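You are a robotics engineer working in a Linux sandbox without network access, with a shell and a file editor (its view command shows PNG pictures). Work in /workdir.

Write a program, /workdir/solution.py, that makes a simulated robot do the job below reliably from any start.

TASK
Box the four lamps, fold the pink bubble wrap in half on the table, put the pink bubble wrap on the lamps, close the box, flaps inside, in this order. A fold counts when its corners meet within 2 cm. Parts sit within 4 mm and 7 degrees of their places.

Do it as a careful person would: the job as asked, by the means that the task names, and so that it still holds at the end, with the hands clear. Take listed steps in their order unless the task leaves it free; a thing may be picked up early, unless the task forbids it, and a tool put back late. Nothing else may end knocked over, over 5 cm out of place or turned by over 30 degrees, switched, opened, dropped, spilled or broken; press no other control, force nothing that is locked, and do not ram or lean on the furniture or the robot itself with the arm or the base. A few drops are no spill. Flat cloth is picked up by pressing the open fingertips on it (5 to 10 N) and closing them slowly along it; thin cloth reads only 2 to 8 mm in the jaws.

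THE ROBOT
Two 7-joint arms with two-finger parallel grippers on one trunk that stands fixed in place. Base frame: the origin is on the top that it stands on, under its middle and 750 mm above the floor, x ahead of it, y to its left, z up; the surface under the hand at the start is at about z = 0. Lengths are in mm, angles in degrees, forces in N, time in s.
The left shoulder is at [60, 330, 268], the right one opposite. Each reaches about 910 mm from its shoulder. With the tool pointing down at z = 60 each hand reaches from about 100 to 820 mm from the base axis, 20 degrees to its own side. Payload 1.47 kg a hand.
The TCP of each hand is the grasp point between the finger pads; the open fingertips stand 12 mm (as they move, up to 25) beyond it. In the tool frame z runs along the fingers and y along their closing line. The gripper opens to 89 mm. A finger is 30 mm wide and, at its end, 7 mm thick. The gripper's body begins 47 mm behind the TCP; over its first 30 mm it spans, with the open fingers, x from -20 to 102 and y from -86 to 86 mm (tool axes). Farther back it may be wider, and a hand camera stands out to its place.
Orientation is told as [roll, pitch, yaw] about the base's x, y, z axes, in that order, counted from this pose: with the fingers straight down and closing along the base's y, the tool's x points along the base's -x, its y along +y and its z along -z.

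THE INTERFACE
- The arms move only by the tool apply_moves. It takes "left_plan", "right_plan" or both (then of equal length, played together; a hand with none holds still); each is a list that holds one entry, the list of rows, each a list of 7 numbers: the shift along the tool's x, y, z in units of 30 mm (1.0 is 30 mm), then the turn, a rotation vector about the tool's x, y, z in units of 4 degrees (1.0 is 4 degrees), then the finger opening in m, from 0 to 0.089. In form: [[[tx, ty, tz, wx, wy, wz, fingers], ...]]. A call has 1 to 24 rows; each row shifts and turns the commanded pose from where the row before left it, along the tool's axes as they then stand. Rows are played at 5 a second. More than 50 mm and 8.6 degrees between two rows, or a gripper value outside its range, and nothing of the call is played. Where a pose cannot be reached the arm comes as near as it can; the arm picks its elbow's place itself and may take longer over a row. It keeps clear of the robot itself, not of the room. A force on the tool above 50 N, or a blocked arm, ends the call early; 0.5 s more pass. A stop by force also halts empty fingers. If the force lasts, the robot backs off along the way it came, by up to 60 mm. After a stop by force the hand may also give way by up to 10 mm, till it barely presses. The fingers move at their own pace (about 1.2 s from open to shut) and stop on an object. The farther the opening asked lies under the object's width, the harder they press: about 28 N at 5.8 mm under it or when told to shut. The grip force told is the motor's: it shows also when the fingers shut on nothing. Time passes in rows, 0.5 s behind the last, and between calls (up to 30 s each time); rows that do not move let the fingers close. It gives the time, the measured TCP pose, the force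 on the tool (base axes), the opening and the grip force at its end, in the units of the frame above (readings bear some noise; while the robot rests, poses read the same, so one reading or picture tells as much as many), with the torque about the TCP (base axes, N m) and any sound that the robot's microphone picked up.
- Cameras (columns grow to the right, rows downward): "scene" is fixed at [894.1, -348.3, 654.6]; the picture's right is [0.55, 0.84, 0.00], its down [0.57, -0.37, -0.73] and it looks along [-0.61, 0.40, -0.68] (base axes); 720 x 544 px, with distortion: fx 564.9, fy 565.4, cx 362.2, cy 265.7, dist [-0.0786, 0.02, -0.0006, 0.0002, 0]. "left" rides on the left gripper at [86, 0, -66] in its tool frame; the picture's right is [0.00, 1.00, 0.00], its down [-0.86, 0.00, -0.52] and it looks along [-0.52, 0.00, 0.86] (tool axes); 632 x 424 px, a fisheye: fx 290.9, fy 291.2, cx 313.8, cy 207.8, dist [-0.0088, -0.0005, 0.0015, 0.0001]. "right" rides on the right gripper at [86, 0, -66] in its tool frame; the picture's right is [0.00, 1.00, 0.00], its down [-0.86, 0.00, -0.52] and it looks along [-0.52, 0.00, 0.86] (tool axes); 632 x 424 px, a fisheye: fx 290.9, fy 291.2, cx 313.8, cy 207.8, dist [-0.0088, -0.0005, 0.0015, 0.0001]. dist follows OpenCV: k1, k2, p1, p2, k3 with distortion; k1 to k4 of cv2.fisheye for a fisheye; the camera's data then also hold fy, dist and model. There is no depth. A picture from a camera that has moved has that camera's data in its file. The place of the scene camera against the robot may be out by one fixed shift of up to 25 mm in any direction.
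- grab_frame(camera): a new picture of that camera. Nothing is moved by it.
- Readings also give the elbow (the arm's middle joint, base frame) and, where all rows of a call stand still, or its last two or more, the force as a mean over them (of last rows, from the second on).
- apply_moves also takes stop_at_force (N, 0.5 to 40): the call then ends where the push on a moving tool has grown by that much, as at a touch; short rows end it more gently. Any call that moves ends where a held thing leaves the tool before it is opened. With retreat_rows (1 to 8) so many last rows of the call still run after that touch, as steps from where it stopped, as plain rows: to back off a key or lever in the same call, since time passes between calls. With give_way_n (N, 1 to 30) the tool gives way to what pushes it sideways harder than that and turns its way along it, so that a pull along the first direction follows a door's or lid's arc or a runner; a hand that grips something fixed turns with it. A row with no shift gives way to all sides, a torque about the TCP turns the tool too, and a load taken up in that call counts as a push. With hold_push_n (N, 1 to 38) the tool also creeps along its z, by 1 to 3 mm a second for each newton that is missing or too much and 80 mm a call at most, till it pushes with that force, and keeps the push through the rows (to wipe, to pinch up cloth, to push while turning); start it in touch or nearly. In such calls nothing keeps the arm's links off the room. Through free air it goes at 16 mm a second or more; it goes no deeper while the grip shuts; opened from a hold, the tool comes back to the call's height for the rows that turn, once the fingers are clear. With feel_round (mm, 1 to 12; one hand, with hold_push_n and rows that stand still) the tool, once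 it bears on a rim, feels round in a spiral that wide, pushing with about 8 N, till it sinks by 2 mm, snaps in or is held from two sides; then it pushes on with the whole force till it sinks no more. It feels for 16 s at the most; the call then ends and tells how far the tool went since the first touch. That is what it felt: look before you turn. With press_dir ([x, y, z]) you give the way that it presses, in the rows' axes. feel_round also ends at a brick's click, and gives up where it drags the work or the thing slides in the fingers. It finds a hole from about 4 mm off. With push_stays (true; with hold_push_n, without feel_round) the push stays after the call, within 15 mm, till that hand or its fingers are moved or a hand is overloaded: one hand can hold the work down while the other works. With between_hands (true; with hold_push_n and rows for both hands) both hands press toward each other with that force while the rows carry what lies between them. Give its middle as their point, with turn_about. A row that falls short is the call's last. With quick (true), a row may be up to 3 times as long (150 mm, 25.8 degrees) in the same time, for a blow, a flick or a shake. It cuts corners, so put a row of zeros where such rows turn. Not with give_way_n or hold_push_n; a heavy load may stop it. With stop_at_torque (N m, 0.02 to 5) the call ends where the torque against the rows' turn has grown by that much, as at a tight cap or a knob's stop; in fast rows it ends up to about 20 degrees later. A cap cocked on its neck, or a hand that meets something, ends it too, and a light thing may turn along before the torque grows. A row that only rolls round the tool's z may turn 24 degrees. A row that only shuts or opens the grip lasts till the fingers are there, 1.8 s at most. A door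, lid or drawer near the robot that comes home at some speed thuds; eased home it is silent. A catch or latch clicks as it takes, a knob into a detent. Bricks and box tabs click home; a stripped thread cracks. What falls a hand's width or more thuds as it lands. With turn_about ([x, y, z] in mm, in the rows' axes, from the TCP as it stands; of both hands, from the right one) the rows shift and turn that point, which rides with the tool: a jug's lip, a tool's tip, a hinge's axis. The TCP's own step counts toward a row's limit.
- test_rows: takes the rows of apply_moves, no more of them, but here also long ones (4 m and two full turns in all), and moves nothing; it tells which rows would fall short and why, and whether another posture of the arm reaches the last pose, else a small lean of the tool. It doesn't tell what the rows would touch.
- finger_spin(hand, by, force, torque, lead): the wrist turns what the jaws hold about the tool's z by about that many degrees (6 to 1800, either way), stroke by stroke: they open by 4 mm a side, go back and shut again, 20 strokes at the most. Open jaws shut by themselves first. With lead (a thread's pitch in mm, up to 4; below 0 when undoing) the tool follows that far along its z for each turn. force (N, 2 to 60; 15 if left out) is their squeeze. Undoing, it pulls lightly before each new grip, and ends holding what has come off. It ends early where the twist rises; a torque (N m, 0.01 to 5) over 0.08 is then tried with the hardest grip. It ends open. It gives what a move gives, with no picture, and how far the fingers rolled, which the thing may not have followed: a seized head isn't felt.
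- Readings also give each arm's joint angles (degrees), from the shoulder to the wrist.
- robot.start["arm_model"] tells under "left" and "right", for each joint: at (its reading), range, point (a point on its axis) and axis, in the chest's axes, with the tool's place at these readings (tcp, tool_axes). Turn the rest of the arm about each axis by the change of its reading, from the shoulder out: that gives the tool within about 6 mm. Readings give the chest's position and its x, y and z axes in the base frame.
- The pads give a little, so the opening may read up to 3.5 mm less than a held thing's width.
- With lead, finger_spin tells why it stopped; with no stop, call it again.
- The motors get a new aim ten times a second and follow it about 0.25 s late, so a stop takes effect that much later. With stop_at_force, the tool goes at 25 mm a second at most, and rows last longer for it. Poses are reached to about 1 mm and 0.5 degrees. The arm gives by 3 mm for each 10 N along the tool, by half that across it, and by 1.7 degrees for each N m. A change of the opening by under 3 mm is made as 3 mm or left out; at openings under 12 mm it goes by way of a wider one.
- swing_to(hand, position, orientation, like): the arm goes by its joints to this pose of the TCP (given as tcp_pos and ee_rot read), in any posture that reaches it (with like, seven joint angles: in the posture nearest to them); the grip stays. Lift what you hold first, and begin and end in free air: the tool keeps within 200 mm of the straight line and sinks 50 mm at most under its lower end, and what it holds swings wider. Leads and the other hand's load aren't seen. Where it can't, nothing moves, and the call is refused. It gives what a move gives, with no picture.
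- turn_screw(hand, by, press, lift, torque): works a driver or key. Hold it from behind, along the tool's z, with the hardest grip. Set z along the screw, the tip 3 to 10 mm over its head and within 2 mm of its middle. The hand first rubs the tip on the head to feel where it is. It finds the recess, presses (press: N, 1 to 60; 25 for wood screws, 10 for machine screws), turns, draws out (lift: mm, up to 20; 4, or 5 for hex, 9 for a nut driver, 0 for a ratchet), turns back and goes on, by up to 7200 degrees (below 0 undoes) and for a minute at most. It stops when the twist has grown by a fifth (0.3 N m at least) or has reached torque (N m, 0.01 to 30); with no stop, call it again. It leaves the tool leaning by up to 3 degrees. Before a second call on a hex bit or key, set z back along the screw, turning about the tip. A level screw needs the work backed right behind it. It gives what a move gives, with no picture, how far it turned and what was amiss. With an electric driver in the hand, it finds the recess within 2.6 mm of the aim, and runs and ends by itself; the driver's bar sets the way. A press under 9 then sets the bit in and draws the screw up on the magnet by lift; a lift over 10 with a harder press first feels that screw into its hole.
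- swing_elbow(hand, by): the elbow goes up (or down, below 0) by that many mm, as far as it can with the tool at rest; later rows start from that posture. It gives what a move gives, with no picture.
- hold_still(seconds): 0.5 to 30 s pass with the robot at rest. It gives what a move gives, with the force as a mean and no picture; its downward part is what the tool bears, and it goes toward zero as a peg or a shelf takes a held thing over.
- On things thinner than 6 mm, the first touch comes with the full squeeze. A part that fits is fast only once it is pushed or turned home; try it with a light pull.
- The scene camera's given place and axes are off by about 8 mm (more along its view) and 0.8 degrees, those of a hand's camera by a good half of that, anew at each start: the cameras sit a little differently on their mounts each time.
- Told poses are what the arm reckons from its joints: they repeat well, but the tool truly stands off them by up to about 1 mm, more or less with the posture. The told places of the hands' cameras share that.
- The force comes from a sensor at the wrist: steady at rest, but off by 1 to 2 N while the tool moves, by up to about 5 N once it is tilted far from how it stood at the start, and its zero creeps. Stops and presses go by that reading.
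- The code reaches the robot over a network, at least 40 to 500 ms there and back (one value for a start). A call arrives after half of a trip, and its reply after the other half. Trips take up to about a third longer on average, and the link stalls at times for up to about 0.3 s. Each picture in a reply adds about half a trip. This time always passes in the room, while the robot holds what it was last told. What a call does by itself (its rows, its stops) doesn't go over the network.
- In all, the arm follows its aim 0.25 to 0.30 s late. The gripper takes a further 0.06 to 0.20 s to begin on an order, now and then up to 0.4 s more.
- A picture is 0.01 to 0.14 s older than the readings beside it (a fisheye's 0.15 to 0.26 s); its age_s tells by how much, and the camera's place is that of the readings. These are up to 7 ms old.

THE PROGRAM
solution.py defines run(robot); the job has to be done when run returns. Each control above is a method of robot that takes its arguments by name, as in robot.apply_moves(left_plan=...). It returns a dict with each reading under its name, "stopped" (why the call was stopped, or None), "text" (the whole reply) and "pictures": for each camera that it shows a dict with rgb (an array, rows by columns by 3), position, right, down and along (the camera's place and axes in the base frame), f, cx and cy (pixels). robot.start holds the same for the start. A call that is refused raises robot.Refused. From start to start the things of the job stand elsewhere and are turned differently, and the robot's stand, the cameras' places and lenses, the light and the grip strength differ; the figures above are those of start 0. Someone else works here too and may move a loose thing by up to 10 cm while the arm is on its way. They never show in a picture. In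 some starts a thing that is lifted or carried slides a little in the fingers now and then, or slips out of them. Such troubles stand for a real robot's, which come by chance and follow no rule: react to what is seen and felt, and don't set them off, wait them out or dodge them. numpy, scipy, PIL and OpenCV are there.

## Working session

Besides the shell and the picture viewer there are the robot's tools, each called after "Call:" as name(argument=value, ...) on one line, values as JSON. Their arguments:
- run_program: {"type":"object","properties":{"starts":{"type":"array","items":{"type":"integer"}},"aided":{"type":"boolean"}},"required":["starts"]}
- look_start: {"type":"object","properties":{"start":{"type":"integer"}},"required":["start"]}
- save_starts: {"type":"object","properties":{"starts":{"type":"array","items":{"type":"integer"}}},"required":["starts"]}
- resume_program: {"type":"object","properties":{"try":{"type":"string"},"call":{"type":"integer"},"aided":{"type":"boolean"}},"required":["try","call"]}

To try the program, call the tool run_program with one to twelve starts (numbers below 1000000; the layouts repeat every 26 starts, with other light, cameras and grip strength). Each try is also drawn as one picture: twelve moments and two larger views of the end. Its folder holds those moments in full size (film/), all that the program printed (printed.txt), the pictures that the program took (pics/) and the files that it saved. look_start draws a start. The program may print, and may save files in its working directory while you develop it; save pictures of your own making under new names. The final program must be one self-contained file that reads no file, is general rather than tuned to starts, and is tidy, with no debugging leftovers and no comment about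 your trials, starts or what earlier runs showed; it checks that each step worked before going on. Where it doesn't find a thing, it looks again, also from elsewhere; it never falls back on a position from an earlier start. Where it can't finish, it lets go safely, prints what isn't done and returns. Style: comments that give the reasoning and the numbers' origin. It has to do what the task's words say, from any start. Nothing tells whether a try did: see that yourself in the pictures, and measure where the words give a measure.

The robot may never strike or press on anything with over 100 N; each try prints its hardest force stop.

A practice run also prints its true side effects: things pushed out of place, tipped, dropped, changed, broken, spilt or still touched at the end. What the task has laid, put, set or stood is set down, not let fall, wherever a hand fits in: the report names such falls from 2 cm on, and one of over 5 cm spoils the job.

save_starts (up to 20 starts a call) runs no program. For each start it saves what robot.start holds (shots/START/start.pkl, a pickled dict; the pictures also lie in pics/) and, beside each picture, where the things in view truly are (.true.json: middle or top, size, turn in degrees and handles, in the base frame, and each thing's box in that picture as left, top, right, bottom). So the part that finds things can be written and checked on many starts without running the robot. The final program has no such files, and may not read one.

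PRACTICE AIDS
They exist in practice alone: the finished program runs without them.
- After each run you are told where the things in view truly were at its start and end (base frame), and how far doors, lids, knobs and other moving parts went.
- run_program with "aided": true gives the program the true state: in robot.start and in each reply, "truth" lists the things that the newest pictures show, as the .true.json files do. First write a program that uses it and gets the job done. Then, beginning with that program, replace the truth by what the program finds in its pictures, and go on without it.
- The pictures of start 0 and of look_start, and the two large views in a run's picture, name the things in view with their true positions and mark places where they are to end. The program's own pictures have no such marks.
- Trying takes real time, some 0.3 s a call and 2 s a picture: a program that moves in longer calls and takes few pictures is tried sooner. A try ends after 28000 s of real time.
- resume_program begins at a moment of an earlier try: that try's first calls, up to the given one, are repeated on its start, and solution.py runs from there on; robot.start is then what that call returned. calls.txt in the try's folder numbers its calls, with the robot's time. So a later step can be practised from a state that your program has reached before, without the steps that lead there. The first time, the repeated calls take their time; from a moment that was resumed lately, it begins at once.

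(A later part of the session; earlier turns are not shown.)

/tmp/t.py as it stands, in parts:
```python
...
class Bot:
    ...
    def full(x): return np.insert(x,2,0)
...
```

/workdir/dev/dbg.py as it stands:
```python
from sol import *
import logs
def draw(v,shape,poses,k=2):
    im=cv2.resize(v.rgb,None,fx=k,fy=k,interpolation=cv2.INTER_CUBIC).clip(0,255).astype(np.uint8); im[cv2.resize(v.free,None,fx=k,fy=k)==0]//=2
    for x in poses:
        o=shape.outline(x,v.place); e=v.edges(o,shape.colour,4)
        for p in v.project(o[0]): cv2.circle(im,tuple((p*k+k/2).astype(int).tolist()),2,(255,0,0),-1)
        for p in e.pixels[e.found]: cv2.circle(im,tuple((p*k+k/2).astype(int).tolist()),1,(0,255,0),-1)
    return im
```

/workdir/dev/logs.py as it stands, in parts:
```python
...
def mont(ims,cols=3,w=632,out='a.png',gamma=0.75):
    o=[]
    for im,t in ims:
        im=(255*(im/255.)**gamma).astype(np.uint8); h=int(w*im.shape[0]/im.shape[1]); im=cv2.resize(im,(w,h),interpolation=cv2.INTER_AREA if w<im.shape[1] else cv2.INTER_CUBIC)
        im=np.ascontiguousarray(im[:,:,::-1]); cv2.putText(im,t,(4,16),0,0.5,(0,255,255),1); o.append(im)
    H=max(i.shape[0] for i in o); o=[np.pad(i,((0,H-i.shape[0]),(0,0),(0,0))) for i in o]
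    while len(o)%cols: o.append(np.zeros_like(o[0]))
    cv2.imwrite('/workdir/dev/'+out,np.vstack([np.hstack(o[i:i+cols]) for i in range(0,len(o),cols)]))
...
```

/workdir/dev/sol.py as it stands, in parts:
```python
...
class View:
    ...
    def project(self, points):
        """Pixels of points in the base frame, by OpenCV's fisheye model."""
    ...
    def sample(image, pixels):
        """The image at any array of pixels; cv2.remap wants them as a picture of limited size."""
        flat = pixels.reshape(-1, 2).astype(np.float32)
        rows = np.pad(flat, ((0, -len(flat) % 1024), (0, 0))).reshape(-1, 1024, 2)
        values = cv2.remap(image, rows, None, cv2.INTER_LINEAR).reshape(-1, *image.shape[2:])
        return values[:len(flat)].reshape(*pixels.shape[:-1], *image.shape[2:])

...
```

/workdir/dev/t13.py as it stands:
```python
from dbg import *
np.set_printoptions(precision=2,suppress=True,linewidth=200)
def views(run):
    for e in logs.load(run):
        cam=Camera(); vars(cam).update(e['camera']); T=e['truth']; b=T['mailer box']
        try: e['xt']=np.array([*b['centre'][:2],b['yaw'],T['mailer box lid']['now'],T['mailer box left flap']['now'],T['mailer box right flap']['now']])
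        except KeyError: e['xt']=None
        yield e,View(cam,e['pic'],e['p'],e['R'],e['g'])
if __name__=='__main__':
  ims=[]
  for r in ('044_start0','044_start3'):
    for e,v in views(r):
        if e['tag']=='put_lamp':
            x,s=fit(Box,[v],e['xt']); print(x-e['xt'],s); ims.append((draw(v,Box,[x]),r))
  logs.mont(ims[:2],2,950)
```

Call:
run_program(starts=[5,18,24,7,11,13], aided=true)

```text
start 5: the program ran to its end; ended at 280 s after 168 calls; force stops 0; side effects: none; picture: runs/046_start5/film.png
truly, at the start (base frame, mm): mailer box middle [246.0, -240.0, 30.0], turned -73.0 degrees; long wrapped lamp middle [273.0, 157.0, 21.0], turned -92.0 degrees; short wrapped lamp middle [307.0, 85.0, 21.0], turned -92.0 degrees; long wrapped lamp middle [315.0, 11.0, 21.0], turned -91.0 degrees; long wrapped lamp middle [236.0, -65.0, 21.0], turned -85.0 degrees; pink bubble wrap middle [540.0, 15.0, 2.0], its own corners [[458.0, 170.0, 2.0], [457.0, -140.0, 3.0], [622.0, -140.0, 2.0], [623.0, 170.0, 2.0]], 100% lying open; table top [350.0, -50.0, 0.0], turned -90.0 degrees; lamps top [246.0, -240.0, 45.0], turned -73.0 degrees; mailer box lid middle [418.0, -187.0, 61.0], turned to 180.4 degrees (shut 0.0, open 180.0); mailer box tuck flap middle [507.0, -160.0, 75.0], turned to 68.0 degrees (shut 90.0, open 0.0); mailer box right flap middle [287.0, -366.0, 76.0], turned to 152.0 degrees (shut 0.0, open 180.0); mailer box left flap middle [208.0, -108.0, 58.0], turned to 180.1 degrees (shut 0.0, open 180.0); white weighing tray middle [295.0, 258.0, 13.0], turned -90.0 degrees; marker pen middle [460.0, 370.0, 9.0], turned -70.0 degrees; green pass sticker middle [350.0, 358.0, 1.0], turned -70.0 degrees; green pass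 sticker middle [300.0, 355.0, 1.0], turned -80.0 degrees
truly, at the end (base frame, mm): mailer box middle [500.0, -304.0, 30.0], turned -90.0 degrees; long wrapped lamp middle [273.0, 157.0, 21.0], turned -92.0 degrees; short wrapped lamp middle [307.0, 85.0, 21.0], turned -92.0 degrees; long wrapped lamp middle [315.0, 11.0, 21.0], turned -91.0 degrees; long wrapped lamp middle [236.0, -65.0, 21.0], turned -85.0 degrees; pink bubble wrap middle [563.0, 366.0, 18.0], its own corners [[470.0, 342.0, 22.0], [459.0, 318.0, 25.0], [617.0, 278.0, 7.0], [618.0, 274.0, 2.0]], 48% lying open; table top [350.0, -50.0, 0.0], turned -90.0 degrees; lamps top [500.0, -304.0, 45.0], turned -90.0 degrees; marker pen middle [460.0, 370.0, 9.0], turned -70.0 degrees; white weighing tray middle [295.0, 258.0, 13.0], turned -90.0 degrees; mailer box right flap middle [502.0, -437.0, 76.0], turned to 152.1 degrees (shut 0.0, open 180.0); blue bin middle [399.0, -632.0, 65.0], turned -96.0 degrees; green pass sticker middle [350.0, 358.0, 1.0], turned -70.0 degrees; green pass sticker middle [300.0, 355.0, 1.0], turned -80.0 degrees; sticker sheet middle [300.0, 355.0, 0.0], turned -86.0 degrees; packing card middle [580.0, 420.0, 1.0], turned -2.0 degrees
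truly, parts that move: mailer box lid turns from 0 (shut) to 180 (open) degrees: 180.4 at the start, 180.4 to 181.1 on the way, 181.1 at the end; mailer box tuck flap turns from 90 (shut) to 0 (open) degrees: 68 at the start, 68 to 68 on the way, 68 at the end; mailer box right flap turns from 0 (shut) to 180 (open) degrees: 152 at the start, 152 to 152.1 on the way, 152.1 at the end; mailer box left flap turns from 0 (shut) to 180 (open) degrees: 180.1 at the start, 180.1 to 180.2 on the way, 180.2 at the end; parcel scale tare button slides from 0 (shut) to 2 (open) mm: -0 at the start, -0 to -0 on the way, -0 at the end; print key slides from 0 (shut) to 3 (open) mm: -0 at the start, -0 to -0 on the way, -0 at the end; printer lid turns from 0 (shut) to 110 (open) degrees: -0 at the start, -0 to -0 on the way, -0 at the end

start 18: the program ran to its end; ended at 291 s after 167 calls; force stops 0; side effects: none; picture: runs/046_start18/film.png
truly, at the start (base frame, mm): mailer box middle [350.0, -240.0, 30.0], turned -18.0 degrees; long wrapped lamp middle [232.0, 257.0, 21.0], turned -89.0 degrees; short wrapped lamp middle [328.0, 180.0, 21.0], turned -90.0 degrees; long wrapped lamp middle [282.0, 110.0, 21.0], turned -90.0 degrees; long wrapped lamp middle [251.0, 5.0, 21.0], turned -87.0 degrees; pink bubble wrap middle [540.0, 115.0, 2.0], its own corners [[458.0, 270.0, 2.0], [458.0, -40.0, 3.0], [622.0, -40.0, 2.0], [623.0, 270.0, 2.0]], 100% lying open; table top [350.0, 50.0, 0.0], turned -90.0 degrees; lamps top [350.0, -240.0, 45.0], turned -18.0 degrees; mailer box lid middle [405.0, -69.0, 60.0], turned to 180.9 degrees (shut 0.0, open 180.0); mailer box tuck flap middle [433.0, 20.0, 74.0], turned to 68.0 degrees (shut 90.0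, open 0.0); mailer box right flap middle [477.0, -278.0, 76.0], turned to 152.1 degrees (shut 0.0, open 180.0); mailer box left flap middle [220.0, -196.0, 58.0], turned to 180.1 degrees (shut 0.0, open 180.0); white weighing tray middle [295.0, 358.0, 13.0], turned -90.0 degrees; marker pen middle [460.0, 470.0, 9.0], turned -70.0 degrees; green pass sticker middle [350.0, 458.0, 1.0], turned -70.0 degrees; green pass sticker middle [300.0, 455.0, 1.0], turned -80.0 degrees
truly, at the end (base frame, mm): mailer box middle [500.0, -201.0, 30.0], turned -90.0 degrees; long wrapped lamp middle [232.0, 257.0, 21.0], turned -89.0 degrees; short wrapped lamp middle [328.0, 180.0, 21.0], turned -90.0 degrees; long wrapped lamp middle [282.0, 110.0, 21.0], turned -90.0 degrees; long wrapped lamp middle [251.0, 5.0, 21.0], turned -87.0 degrees; pink bubble wrap middle [540.0, 275.0, 15.0], its own corners [[453.0, 227.0, 2.0], [459.0, 195.0, 2.0], [623.0, 203.0, 6.0], [617.0, 207.0, 2.0]], 48% lying open; table top [350.0, 50.0, 0.0], turned -90.0 degrees; lamps top [500.0, -201.0, 45.0], turned -90.0 degrees; blue bin middle [399.0, -532.0, 65.0], turned -96.0 degrees; marker pen middle [460.0, 470.0, 9.0], turned -70.0 degrees; white weighing tray middle [295.0, 358.0, 13.0], turned -90.0 degrees; large bubble wrap sheet middle [411.0, -534.0, 24.0], its own corners [[285.0, -423.0, 43.0], [255.0, -614.0, 37.0], [549.0, -644.0, 39.0], [559.0, -452.0, 39.0]], 89% lying open; green pass sticker middle [350.0, 458.0, 1.0], turned -70.0 degrees; small bubble wrap sheet middle [417.0, -534.0, 15.0], its own corners [[281.0, -435.0, 15.0], [265.0, -606.0, 15.0], [553.0, -634.0, 14.0], [570.0, -462.0, 15.0]], 100% lying open; small bubble wrap sheet middle [407.0, -532.0, 10.0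], its own corners [[272.0, -431.0, 10.0], [254.0, -602.0, 10.0], [542.0, -633.0, 10.0], [560.0, -462.0, 10.0]], 100% lying open; small bubble wrap sheet middle [399.0, -533.0, 5.0], its own corners [[262.0, -435.0, 5.0], [247.0, -606.0, 6.0], [536.0, -632.0, 5.0], [551.0, -461.0, 5.0]], 100% lying open
truly, parts that move: mailer box lid turns from 0 (shut) to 180 (open) degrees: 180.9 at the start, 180.9 to 181.5 on the way, 181.5 at the end; mailer box tuck flap turns from 90 (shut) to 0 (open) degrees: 68 at the start, 68 to 68 on the way, 68 at the end; mailer box right flap turns from 0 (shut) to 180 (open) degrees: 152.1 at the start, 152.1 to 152.2 on the way, 152.2 at the end; mailer box left flap turns from 0 (shut) to 180 (open) degrees: 180.1 at the start, 180.1 to 180.2 on the way, 180.2 at the end; parcel scale tare button slides from 0 (shut) to 2 (open) mm: -0 at the start, -0 to -0 on the way, -0 at the end; print key slides from 0 (shut) to 3 (open) mm: -0 at the start, -0 to -0 on the way, -0 at the end

start 24: the program ran to its end; ended at 326 s after 155 calls; force stops 0; side effects: none; picture: runs/046_start24/film.png
truly, at the start (base frame, mm): mailer box middle [333.0, -185.0, 30.0], turned -94.0 degrees; long wrapped lamp middle [291.0, 263.0, 21.0], turned -88.0 degrees; short wrapped lamp middle [287.0, 175.0, 21.0], turned -91.0 degrees; long wrapped lamp middle [346.0, 112.0, 21.0], turned -93.0 degrees; long wrapped lamp middle [351.0, 9.0, 21.0], turned -119.0 degrees; pink bubble wrap middle [540.0, 115.0, 2.0], its own corners [[458.0, 270.0, 2.0], [458.0, -40.0, 3.0], [622.0, -40.0, 2.0], [623.0, 270.0, 2.0]], 100% lying open; table top [350.0, 50.0, 0.0], turned -90.0 degrees; lamps top [333.0, -185.0,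 45.0], turned -94.0 degrees; mailer box lid middle [513.0, -197.0, 60.0], turned to 180.9 degrees (shut 0.0, open 180.0); mailer box left flap middle [345.0, -49.0, 58.0], turned to 180.1 degrees (shut 0.0, open 180.0); mailer box tuck flap middle [606.0, -203.0, 74.0], turned to 68.0 degrees (shut 90.0, open 0.0); mailer box right flap middle [327.0, -318.0, 76.0], turned to 152.1 degrees (shut 0.0, open 180.0); white weighing tray middle [295.0, 358.0, 13.0], turned -90.0 degrees; green pass sticker middle [350.0, 458.0, 1.0], turned -70.0 degrees; marker pen middle [460.0, 470.0, 9.0], turned -70.0 degrees; green pass sticker middle [300.0, 455.0, 1.0], turned -80.0 degrees
truly, at the end (base frame, mm): mailer box middle [499.0, -207.0, 30.0], turned -90.0 degrees; long wrapped lamp middle [291.0, 263.0, 21.0], turned -88.0 degrees; short wrapped lamp middle [287.0, 175.0, 21.0], turned -91.0 degrees; long wrapped lamp middle [346.0, 112.0, 21.0], turned -93.0 degrees; long wrapped lamp middle [351.0, 9.0, 21.0], turned -119.0 degrees; pink bubble wrap middle [552.0, 284.0, 15.0], its own corners [[477.0, 220.0, 2.0], [474.0, 199.0, 2.0], [638.0, 219.0, 4.0], [641.0, 229.0, 2.0]], 50% lying open; table top [350.0, 50.0, 0.0], turned -90.0 degrees; lamps top [499.0, -207.0, 45.0], turned -90.0 degrees; blue bin middle [399.0, -532.0, 65.0], turned -96.0 degrees; marker pen middle [460.0, 470.0, 9.0], turned -70.0 degrees; white weighing tray middle [295.0, 358.0, 13.0], turned -90.0 degrees; large bubble wrap sheet middle [411.0, -534.0, 24.0], its own corners [[285.0, -423.0, 43.0], [255.0, -614.0, 37.0], [549.0, -644.0, 39.0], [559.0, -452.0, 39.0]], 89% lying open; green pass sticker middle [350.0, 458.0, 1.0], turned -70.0 degrees; small bubble wrap sheet middle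 [417.0, -534.0, 15.0], its own corners [[281.0, -435.0, 15.0], [265.0, -606.0, 15.0], [553.0, -634.0, 14.0], [570.0, -462.0, 15.0]], 100% lying open; small bubble wrap sheet middle [407.0, -532.0, 10.0], its own corners [[272.0, -431.0, 10.0], [254.0, -602.0, 10.0], [542.0, -633.0, 10.0], [560.0, -462.0, 10.0]], 100% lying open; small bubble wrap sheet middle [399.0, -533.0, 5.0], its own corners [[262.0, -435.0, 5.0], [247.0, -606.0, 6.0], [536.0, -632.0, 5.0], [551.0, -461.0, 5.0]], 100% lying open
truly, parts that move: mailer box lid turns from 0 (shut) to 180 (open) degrees: 180.9 at the start, 180.9 to 181.4 on the way, 181.4 at the end; mailer box left flap turns from 0 (shut) to 180 (open) degrees: 180.1 at the start, 180.1 to 180.2 on the way, 180.2 at the end; mailer box tuck flap turns from 90 (shut) to 0 (open) degrees: 68 at the start, 68 to 68 on the way, 68 at the end; mailer box right flap turns from 0 (shut) to 180 (open) degrees: 152.1 at the start, 152.1 to 152.1 on the way, 152.1 at the end; parcel scale tare button slides from 0 (shut) to 2 (open) mm: -0 at the start, -0 to -0 on the way, -0 at the end; print key slides from 0 (shut) to 3 (open) mm: -0 at the start, -0 to -0 on the way, -0 at the end

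start 7: the program ran to its end; ended at 271 s after 154 calls; force stops 0; side effects: none; picture: runs/046_start7/film.png
truly, at the start (base frame, mm): mailer box middle [328.0, -61.0, 30.0], turned -14.0 degrees; long wrapped lamp middle [340.0, 361.0, 21.0], turned -89.0 degrees; short wrapped lamp middle [361.0, 277.0, 21.0], turned -94.0 degrees; long wrapped lamp middle [310.0, 210.0, 21.0], turned -88.0 degrees; long wrapped lamp middle [216.0, 98.0, 21.0], turned 87.0 degrees; pink bubble wrap middle [540.0, 215.0, 2.0], its own corners [[458.0, 370.0, 2.0], [458.0, 60.0, 3.0], [623.0, 60.0, 2.0], [623.0, 370.0, 2.0]], 100% lying open; table top [350.0, 150.0, 0.0], turned -90.0 degrees; lamps top [328.0, -61.0, 45.0], turned -14.0 degrees; mailer box right flap middle [458.0, -91.0, 76.0], turned to 152.1 degrees (shut 0.0, open 180.0); mailer box lid middle [372.0, 113.0, 60.0], turned to 180.9 degrees (shut 0.0, open 180.0); mailer box tuck flap middle [394.0, 204.0, 74.0], turned to 68.0 degrees (shut 90.0, open 0.0); mailer box left flap middle [196.0, -26.0, 58.0], turned to 180.1 degrees (shut 0.0, open 180.0); white weighing tray middle [295.0, 458.0, 13.0], turned -90.0 degrees; green pass sticker middle [350.0, 558.0, 1.0], turned -70.0 degrees; green pass sticker middle [300.0, 555.0, 1.0], turned -80.0 degrees; sticker sheet middle [300.0, 555.0, 0.0], turned -86.0 degrees
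truly, at the end (base frame, mm): mailer box middle [501.0, -114.0, 30.0], turned -90.0 degrees; long wrapped lamp middle [340.0, 361.0, 21.0], turned -89.0 degrees; short wrapped lamp middle [361.0, 277.0, 21.0], turned -94.0 degrees; long wrapped lamp middle [310.0, 210.0, 21.0], turned -88.0 degrees; long wrapped lamp middle [216.0, 98.0, 21.0], turned 87.0 degrees; pink bubble wrap middle [541.0, 373.0, 15.0], its own corners [[452.0, 326.0, 2.0], [461.0, 296.0, 2.0], [625.0, 306.0, 7.0], [615.0, 301.0, 2.0]], 47% lying open; table top [350.0, 150.0, 0.0], turned -90.0 degrees; lamps top [501.0, -114.0, 45.0], turned -90.0 degrees; blue bin middle [399.0, -432.0, 65.0], turned -96.0 degrees; marker pen middle [460.0, 570.0, 9.0], turned -70.0 degrees; white weighing tray middle [295.0, 458.0, 13.0], turned -90.0 degrees; large bubble wrap sheet middle [411.0, -434.0, 24.0], its own corners [[285.0, -323.0, 43.0], [256.0, -514.0, 37.0], [549.0, -544.0, 39.0], [559.0, -352.0, 39.0]], 89% lying open; small bubble wrap sheet middle [417.0, -434.0, 15.0], its own corners [[281.0, -335.0, 15.0], [265.0, -506.0, 15.0], [553.0, -534.0, 14.0], [570.0, -362.0, 15.0]], 100% lying open; small bubble wrap sheet middle [407.0, -432.0, 10.0], its own corners [[272.0, -331.0, 10.0], [254.0, -502.0, 10.0], [542.0, -533.0, 10.0], [560.0, -362.0, 10.0]], 100% lying open; green pass sticker middle [350.0, 558.0, 1.0], turned -70.0 degrees; small bubble wrap sheet middle [399.0, -433.0, 5.0], its own corners [[262.0, -335.0, 5.0], [247.0, -506.0, 6.0], [536.0, -532.0, 5.0], [551.0, -361.0, 5.0]], 100% lying open
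truly, parts that move: mailer box right flap turns from 0 (shut) to 180 (open) degrees: 152.1 at the start, 152.1 to 152.2 on the way, 152.2 at the end; mailer box lid turns from 0 (shut) to 180 (open) degrees: 180.9 at the start, 180.9 to 181.4 on the way, 181.4 at the end; mailer box tuck flap turns from 90 (shut) to 0 (open) degrees: 68 at the start, 68 to 68 on the way, 68 at the end; mailer box left flap turns from 0 (shut) to 180 (open) degrees: 180.1 at the start, 180.1 to 180.2 on the way, 180.2 at the end; parcel scale tare button slides from 0 (shut) to 2 (open) mm: -0 at the start, -0 to -0 on the way, -0 at the end; print key slides from 0 (shut) to 3 (open) mm: -0 at the start, -0 to -0 on the way, -0 at the end

start 11: the program ran to its end; ended at 300 s after 167 calls; force stops 0; side effects: none; picture: runs/046_start11/film.png
truly, at the start (base frame, mm): mailer box middle [307.0, -281.0, 30.0], turned -55.0 degrees; long wrapped lamp middle [321.0, 154.0, 21.0], turned -93.0 degrees; short wrapped lamp middle [274.0, 78.0, 21.0], turned -90.0 degrees; long wrapped lamp middle [296.0, 14.0, 21.0], turned -86.0 degrees; long wrapped lamp middle [272.0, -72.0, 21.0], turned -90.0 degrees; pink bubble wrap middle [540.0, 15.0, 2.0], its own corners [[458.0, 170.0, 2.0], [457.0, -140.0, 3.0], [622.0, -140.0, 2.0], [623.0, 170.0, 2.0]], 100% lying open; table top [350.0, -50.0, 0.0], turned -90.0 degrees; lamps top [307.0, -281.0, 45.0], turned -55.0 degrees; mailer box lid middle [455.0, -179.0, 60.0], turned to 180.9 degrees (shut 0.0, open 180.0); mailer box left flap middle [231.0, -167.0, 58.0], turned to 180.1 degrees (shut 0.0, open 180.0); mailer box tuck flap middle [532.0, -126.0, 74.0], turned to 68.0 degrees (shut 90.0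, open 0.0); mailer box right flap middle [384.0, -389.0, 76.0], turned to 152.1 degrees (shut 0.0, open 180.0); white weighing tray middle [295.0, 258.0, 13.0], turned -90.0 degrees; green pass sticker middle [350.0, 358.0, 1.0], turned -70.0 degrees; green pass sticker middle [300.0, 355.0, 1.0], turned -80.0 degrees; sticker sheet middle [300.0, 355.0, 0.0], turned -86.0 degrees
truly, at the end (base frame, mm): mailer box middle [500.0, -319.0, 30.0], turned -90.0 degrees; long wrapped lamp middle [321.0, 154.0, 21.0], turned -93.0 degrees; short wrapped lamp middle [274.0, 78.0, 21.0], turned -90.0 degrees; long wrapped lamp middle [296.0, 14.0, 21.0], turned -86.0 degrees; long wrapped lamp middle [272.0, -72.0, 21.0], turned -90.0 degrees; pink bubble wrap middle [546.0, 176.0, 15.0], its own corners [[465.0, 116.0, 2.0], [471.0, 91.0, 2.0], [635.0, 111.0, 6.0], [630.0, 116.0, 2.0]], 48% lying open; table top [350.0, -50.0, 0.0], turned -90.0 degrees; lamps top [500.0, -319.0, 45.0], turned -90.0 degrees; marker pen middle [460.0, 370.0, 9.0], turned -70.0 degrees; white weighing tray middle [295.0, 258.0, 13.0], turned -90.0 degrees; mailer box right flap middle [502.0, -452.0, 76.0], turned to 152.2 degrees (shut 0.0, open 180.0); blue bin middle [399.0, -632.0, 65.0], turned -96.0 degrees; green pass sticker middle [350.0, 358.0, 1.0], turned -70.0 degrees; green pass sticker middle [300.0, 355.0, 1.0], turned -80.0 degrees; sticker sheet middle [300.0, 355.0, 0.0], turned -86.0 degrees; large bubble wrap sheet middle [411.0, -634.0, 24.0], its own corners [[285.0, -523.0, 43.0], [255.0, -714.0, 37.0], [549.0, -744.0, 39.0], [559.0, -552.0, 39.0]], 89% lying open
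truly, parts that move: mailer box lid turns from 0 (shut) to 180 (open) degrees: 180.9 at the start, 180.9 to 181.4 on the way, 181.4 at the end; mailer box left flap turns from 0 (shut) to 180 (open) degrees: 180.1 at the start, 180.1 to 180.2 on the way, 180.2 at the end; mailer box tuck flap turns from 90 (shut) to 0 (open) degrees: 68 at the start, 68 to 68 on the way, 68 at the end; mailer box right flap turns from 0 (shut) to 180 (open) degrees: 152.1 at the start, 152.1 to 152.2 on the way, 152.2 at the end; parcel scale tare button slides from 0 (shut) to 2 (open) mm: -0 at the start, -0 to -0 on the way, -0 at the end; print key slides from 0 (shut) to 3 (open) mm: -0 at the start, -0 to -0 on the way, -0 at the end

start 13: the program ran to its end; ended at 269 s after 154 calls; force stops 0; side effects: none; picture: runs/046_start13/film.png
truly, at the start (base frame, mm): mailer box middle [439.0, -202.0, 30.0], turned -78.0 degrees; long wrapped lamp middle [245.0, 262.0, 21.0], turned -91.0 degrees; short wrapped lamp middle [244.0, 183.0, 21.0], turned -99.0 degrees; long wrapped lamp middle [261.0, 111.0, 21.0], turned 89.0 degrees; long wrapped lamp middle [225.0, 13.0, 21.0], turned -62.0 degrees; pink bubble wrap middle [540.0, 115.0, 2.0], its own corners [[458.0, 270.0, 2.0], [458.0, -40.0, 3.0], [622.0, -40.0, 2.0], [622.0, 270.0, 2.0]], 100% lying open; table top [350.0, 50.0, 0.0], turned -90.0 degrees; lamps top [439.0, -202.0, 45.0], turned -78.0 degrees; mailer box left flap middle [412.0, -67.0, 58.0], turned to 180.1 degrees (shut 0.0, open 180.0); mailer box lid middle [615.0, -163.0, 60.0], turned to 180.9 degrees (shut 0.0, open 180.0); white weighing tray middle [295.0, 358.0, 13.0], turned -90.0 degrees; mailer box right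 flap middle [470.0, -331.0, 76.0], turned to 152.1 degrees (shut 0.0, open 180.0); marker pen middle [460.0, 470.0, 9.0], turned -70.0 degrees; mailer box tuck flap middle [706.0, -143.0, 74.0], turned to 68.0 degrees (shut 90.0, open 0.0); green pass sticker middle [350.0, 459.0, 1.0], turned -70.0 degrees; green pass sticker middle [300.0, 455.0, 1.0], turned -80.0 degrees
truly, at the end (base frame, mm): mailer box middle [499.0, -211.0, 30.0], turned -90.0 degrees; long wrapped lamp middle [245.0, 262.0, 21.0], turned -91.0 degrees; short wrapped lamp middle [244.0, 183.0, 21.0], turned -99.0 degrees; long wrapped lamp middle [261.0, 111.0, 21.0], turned 89.0 degrees; long wrapped lamp middle [225.0, 13.0, 21.0], turned -62.0 degrees; pink bubble wrap middle [540.0, 273.0, 15.0], its own corners [[453.0, 223.0, 2.0], [463.0, 190.0, 2.0], [627.0, 204.0, 6.0], [617.0, 208.0, 2.0]], 48% lying open; table top [350.0, 50.0, 0.0], turned -90.0 degrees; lamps top [499.0, -211.0, 45.0], turned -90.0 degrees; blue bin middle [400.0, -532.0, 65.0], turned -96.0 degrees; marker pen middle [460.0, 470.0, 9.0], turned -70.0 degrees; white weighing tray middle [295.0, 358.0, 13.0], turned -90.0 degrees; large bubble wrap sheet middle [411.0, -534.0, 24.0], its own corners [[285.0, -423.0, 43.0], [256.0, -614.0, 37.0], [549.0, -644.0, 39.0], [559.0, -452.0, 39.0]], 89% lying open; green pass sticker middle [350.0, 459.0, 1.0], turned -70.0 degrees; small bubble wrap sheet middle [417.0, -534.0, 15.0], its own corners [[281.0, -435.0, 15.0], [265.0, -606.0, 15.0], [553.0, -633.0, 14.0], [570.0, -462.0, 15.0]], 100% lying open; small bubble wrap sheet middle [407.0, -532.0, 10.0], its own corners [[272.0, -431.0, 10.0], [254.0, -602.0, 10.0], [542.0, -633.0, 10.0], [560.0, -462.0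, 10.0]], 100% lying open; small bubble wrap sheet middle [399.0, -533.0, 5.0], its own corners [[262.0, -435.0, 5.0], [247.0, -606.0, 6.0], [536.0, -632.0, 5.0], [551.0, -460.0, 5.0]], 100% lying open
truly, parts that move: mailer box left flap turns from 0 (shut) to 180 (open) degrees: 180.1 at the start, 180.1 to 180.2 on the way, 180.2 at the end; mailer box lid turns from 0 (shut) to 180 (open) degrees: 180.9 at the start, 180.9 to 181.2 on the way, 181.2 at the end; mailer box right flap turns from 0 (shut) to 180 (open) degrees: 152.1 at the start, 152.1 to 152.1 on the way, 152.1 at the end; mailer box tuck flap turns from 90 (shut) to 0 (open) degrees: 68 at the start, 68 to 68 on the way, 68 at the end; parcel scale tare button slides from 0 (shut) to 2 (open) mm: -0 at the start, -0 to -0 on the way, -0 at the end; print key slides from 0 (shut) to 3 (open) mm: -0 at the start, -0 to -0 on the way, -0 at the end
```

```bash
cd /workdir/runs; tail -n 20 046_*/out.txt
```

```text
==> 046_start11/out.txt <==
first s 8 | held dx -30 dy -16 rot -22 gap 41 yaw   9 | free dx -16 dy -23 rot  -5 gap 30 yaw   9 [  8.  179.2 143.9]
  even z24.6 dx -13 dy -10 rot  -2 gap 17 yaw   9 [  9.  178.1 137.1]
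  mode 1 dyaw -6 | held dx -12 dy -16 rot   0 gap 21 yaw   3 | free dx  -5 dy -16 rot   8 gap 21 yaw   2 [  4.9 172.2 139.8]
  even z24.4 dx  -4 dy  -7 rot   8 gap 12 yaw   2 [  5.1 173.4 134.6]
  mode 0 dyaw 0 | held dx   0 dy -14 rot  12 gap 21 yaw   1 | free dx   5 dy -15 rot  19 gap 25 yaw   1 [  6.9 170.9 138.9]
  even z24.5 dx   6 dy  -4 rot  21 gap 16 yaw   0 [  6.5 172.3 133.1]
  mode 0 dyaw -6 | held dx   3 dy -14 rot  16 gap 23 yaw   1 | free dx   6 dy -15 rot  20 gap 26 yaw   0 [  6.7 170.1 140. ]

==> 046_start13/out.txt <==
first s 8 | held dx -48 dy -15 rot -42 gap 63 yaw  13 | free dx -31 dy -16 rot -19 gap 41 yaw  12 [  6.6 190.5 141.8]
  even z24.6 dx -23 dy -12 rot -10 gap 28 yaw  11 [  8.3 185.5 137.3]
  mode 2 dyaw -6 | held dx -15 dy -23 rot  -3 gap 28 yaw   3 | free dx  -4 dy -17 rot  11 gap 23 yaw   3 [  6.7 171.8 139.6]
  even z24.9 dx  -2 dy  -9 rot  12 gap 15 yaw   3 [  6.8 172.  133.4]
  mode 0 dyaw -6 | held dx   6 dy -17 rot  23 gap 30 yaw  -1 | free dx   3 dy -16 rot  20 gap 26 yaw  -1 [  5.5 170.  139.3]
  even z24.6 dx   4 dy  -6 rot  21 gap 17 yaw  -1 [  5.5 171.8 132.4]
  mode 2 dyaw 6 | held dx   7 dy -21 rot  23 gap 34 yaw  -5 | free dx  12 dy -18 rot  29 gap 34 yaw  -5 [  4.3 170.6 138.8]

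==> 046_start18/out.txt <==
first s 8 | held dx -37 dy -14 rot -27 gap 48 yaw  11 | free dx -20 dy -12 rot  -5 gap 24 yaw  12 [ 11.  184.9 138.5]
  even z24.7 dx -17 dy  -7 rot  -2 gap 19 yaw  12 [ 11.6 182.8 135.3]
  mode 0 dyaw 6 | held dx  -4 dy -18 rot  12 gap 25 yaw  -1 | free dx  -4 dy -16 rot  15 gap 23 yaw  -2 [  3.1 172.6 140.3]
  even z24.6 dx  -4 dy  -5 rot  14 gap 13 yaw  -1 [  3.5 173.8 133.9]
  mode 0 dyaw 6 | held dx  -2 dy -18 rot  14 gap 25 yaw  -3 | free dx  -2 dy -17 rot  16 gap 25 yaw  -3 [  2.1 171.7 141.3]
  even z24.7 dx  -2 dy  -7 rot  18 gap 16 yaw  -4 [  1.6 172.9 133.6]
  mode 2 dyaw 6 | held dx   7 dy -21 rot  26 gap 35 yaw  -7 | free dx   8 dy -17 rot  28 gap 33 yaw  -7 [  2.8 170.  139.5]

==> 046_start24/out.txt <==
first s 8 | held dx -41 dy -17 rot -35 gap 55 yaw   9 | free dx -18 dy -15 rot  -7 gap 26 yaw   9 [  7.9 181.4 141.6]
  even z24.0 dx -12 dy -10 rot  -1 gap 16 yaw  10 [ 10.5 178.5 136.4]
  mode 2 dyaw 0 | held dx -12 dy -26 rot  -1 gap 29 yaw  -2 | free dx  -7 dy -17 rot   9 gap 22 yaw  -1 [  2.1 173.7 140.8]
  even z24.1 dx  -4 dy -11 rot  11 gap 17 yaw  -1 [  2.6 173.  136. ]
  mode 2 dyaw 0 | held dx -11 dy -25 rot   1 gap 28 yaw  -1 | free dx  -5 dy -17 rot  10 gap 23 yaw  -0 [  3.8 172.2 141.8]
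  even z23.8 dx  -4 dy  -8 rot  11 gap 15 yaw   0 [  4.  173.3 134.9]
  mode 1 dyaw -6 | held dx -14 dy -22 rot  -2 gap 27 yaw   3 | free dx  -4 dy -15 rot  11 gap 21 yaw   3 [  7.4 171.8 140. ]

==> 046_start5/out.txt <==
first s 8 | held dx -25 dy -24 rot -11 gap 39 yaw   3 | free dx -17 dy -25 rot  -3 gap 31 yaw   3 [  3.2 180.5 144. ]
  even z25.0 dx -16 dy -13 rot   0 gap 21 yaw   3 [  3.9 181.2 135.2]
  mode 0 dyaw 6 | held dx  -4 dy -26 rot  13 gap 33 yaw  -3 | free dx  -6 dy -21 rot  12 gap 28 yaw  -3 [  1.2 174.4 141. ]
  even z25.0 dx  -7 dy -13 rot  11 gap 20 yaw  -2 [  1.5 177.  133.8]
  mode 2 dyaw -6 | held dx  -5 dy -17 rot  15 gap 25 yaw  -5 | free dx  -3 dy -17 rot  18 gap 26 yaw  -5 [  1.3 173.1 136.6]
  even z25.1 dx  -2 dy -12 rot  24 gap 25 yaw -14 [ -6.2 175.2 133.3]
  mode 2 dyaw 0 | held dx   4 dy -11 rot  37 gap 31 yaw -18 | free dx  -2 dy -12 rot  29 gap 27 yaw -25 [-17.2 181.3 125.7]

==> 046_start7/out.txt <==
first s 8 | held dx -21 dy -15 rot -11 gap 30 yaw  -1 | free dx -13 dy -12 rot  -2 gap 18 yaw  -2 [ -1.  179.4 137.8]
  even z24.5 dx -12 dy  -6 rot   0 gap 14 yaw  -1 [ -0.1 178.9 133.1]
  mode 1 dyaw 0 | held dx  -6 dy -15 rot  10 gap 22 yaw  -3 | free dx   1 dy -12 rot  20 gap 22 yaw  -4 [  3.3 171.3 135.7]
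  even z24.6 dx   3 dy  -4 rot  24 gap 16 yaw  -5 [  3.  172.  130.4]
  mode 0 dyaw 6 | held dx   5 dy -16 rot  26 gap 29 yaw  -6 | free dx   7 dy -15 rot  28 gap 30 yaw  -7 [  3.1 170.7 136.1]
  even z24.6 dx   7 dy  -3 rot  28 gap 19 yaw  -7 [  1.7 172.1 128.6]
  mode 1 dyaw 6 | held dx   8 dy -17 rot  30 gap 33 yaw  -9 | free dx  11 dy -11 rot  35 gap 31 yaw  -9 [  3.2 171.5 132.5]
```

```bash
cd /workdir/dev; grep "see_fold\|nudge\|drag" ../runs/046_start5/notes.txt | cut -c1-150; cat > t15.py <<'E'
from t13 import *
ims=[]
for r,ks in (('046_start5',(0,1,4,5,6)),('046_start7',(0,1,3)),('046_start13',(0,)),('044_start0',(0,)),('044_start3',(0,)),('046_start18',(3,))):
    V=[(e,v) for e,v in views(r) if e['tag']=='see_fold']
    for k in ks:
        e,v=V[k]; C=np.array(e['truth']['pink bubble wrap']['own_corners']); c=C.mean(0)
        x,y=np.meshgrid(np.arange(c[0]-110,c[0]+110,.5),np.arange(c[1]+150,c[1]-35,-.5))
        im=v.sample(v.rgb,v.project(np.stack([x,y,np.full(x.shape,4.)],-1))).clip(0,255).astype(np.uint8).copy()
        for i,p in enumerate(C): cv2.circle(im,(int((p[0]-x[0,0])*2),int((y[0,0]-p[1])*2)),2,(0,0,255) if i in(0,3) else (255,255,0),-1)
        ims.append((im,r+' %d'%k))
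logs.mont(ims,4,480)
E
python3 t15.py
```

```text
  nudge_box 7-11 t23 [ 248.7 -234.1  -72.9  180.5  180.   152.7] boxerr [-106.3   -0.1   -0.9] le180 li181 ri152 tu68 
  drag_box 21-31 t51 [ 361.1 -233.8  -71.9  180.6  179.5  152.6] boxerr [-138.9   70.2   18.1] le180 li181 ri152 tu68 
see_fold 81-85 t130 [535.4 237.7   3.2 180.5 144. ] w69.7 wrap top42 d(-16, -23)(-17, -26) gaps 28 31
see_fold 93-97 t148 [532.6 266.7   3.9 181.2 135.2] w88.8 wrap top43 d(-15, -13)(-15, -13) gaps 21 21
see_fold 108-112 t182 [536.5 244.9   1.2 174.4 141. ] w70.4 wrap top41 d(-6, -27)(-6, -15) gaps 28 17
see_fold 120-124 t199 [535.5 257.4   1.5 177.  133.8] w88.8 wrap top41 d(-7, -18)(-7, -7) gaps 20 11
see_fold 136-140 t230 [540.5 356.5   1.3 173.1 136.6] w70.4 wrap top52 d(-2, -26)(-2, -8) gaps 26 9
see_fold 148-152 t247 [558.6 378.8  -6.2 175.2 133.3] w88.3 wrap top46 d(-1, -24)(-2, 0) gaps 25 5
see_fold 164-168 t279 [573.2 422.4 -17.2 181.3 125.7] w70.4 wrap top43 d(0, -26)(-3, 3) gaps 27 6
```

View /workdir/dev/a.png

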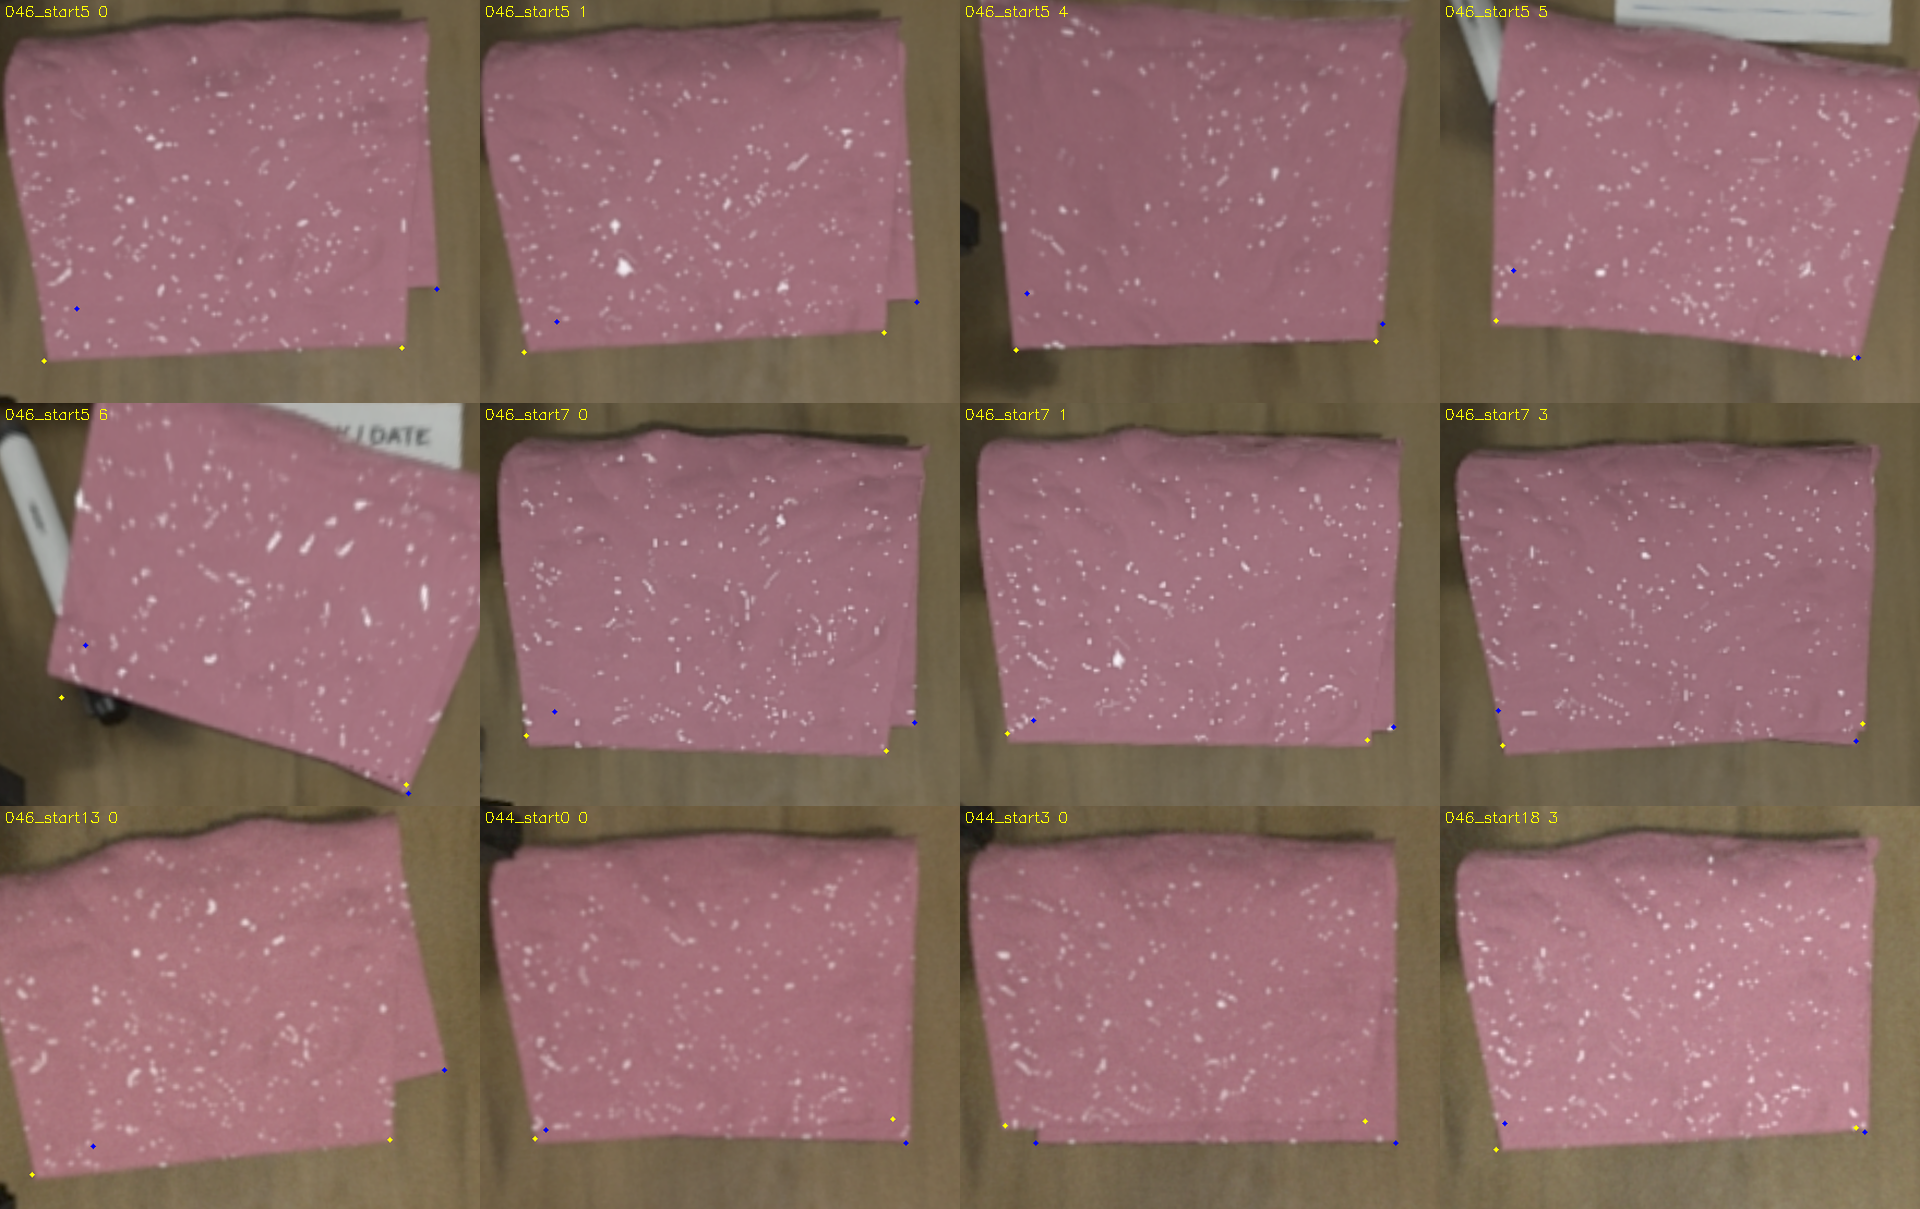

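View /workdir/runs/046_start5/film.png

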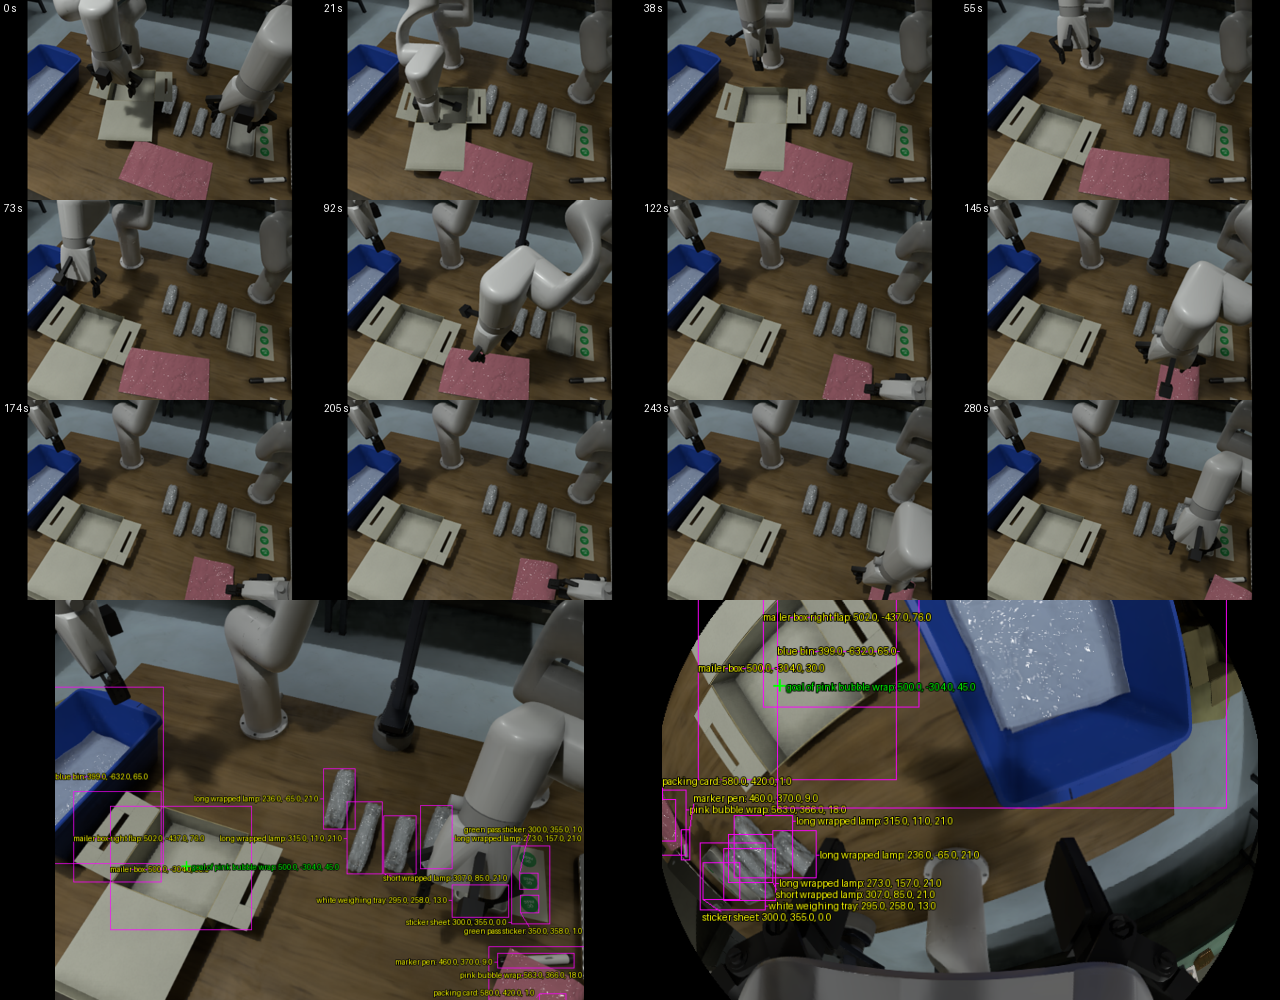

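```bash
cd /workdir/runs/046_start5; sed -n 120,168p calls.txt | tr '\n' ';'; cat printed.txt; ls film
```

```text
120 195.4 s apply_moves;121 196.4 s apply_moves;122 198.0 s swing_to;123 199.2 s hold_still;124 199.3 s grab_frame;125 200.2 s apply_moves;126 202.3 s swing_to;127 205.0 s apply_moves;128 206.6 s apply_moves;129 209.5 s apply_moves;130 211.1 s apply_moves;131 213.6 s apply_moves;132 215.5 s apply_moves;133 217.3 s apply_moves;134 222.0 s apply_moves;135 224.2 s apply_moves;136 225.8 s apply_moves;137 227.0 s apply_moves;138 229.3 s swing_to;139 230.4 s hold_still;140 230.5 s grab_frame;141 231.7 s apply_moves;142 233.2 s swing_to;143 235.1 s apply_moves;144 236.8 s apply_moves;145 239.2 s apply_moves;146 240.1 s apply_moves;147 241.1 s apply_moves;148 243.1 s apply_moves;149 244.2 s apply_moves;150 245.9 s swing_to;151 247.0 s hold_still;152 247.1 s grab_frame;153 248.1 s apply_moves;154 250.0 s swing_to;155 252.6 s apply_moves;156 254.3 s apply_moves;157 257.1 s apply_moves;158 258.8 s apply_moves;159 261.2 s apply_moves;160 263.0 s apply_moves;161 266.5 s apply_moves;162 271.1 s apply_moves;163 273.4 s apply_moves;164 275.0 s apply_moves;165 276.0 s apply_moves;166 278.2 s swing_to;167 279.4 s hold_still;168 279.5 s grab_frame;00_0s.png
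01_21s.png
02_38s.png
03_55s.png
04_73s.png
05_92s.png
06_122s.png
07_145s.png
08_174s.png
09_205s.png
10_243s.png
11_280s.png
```

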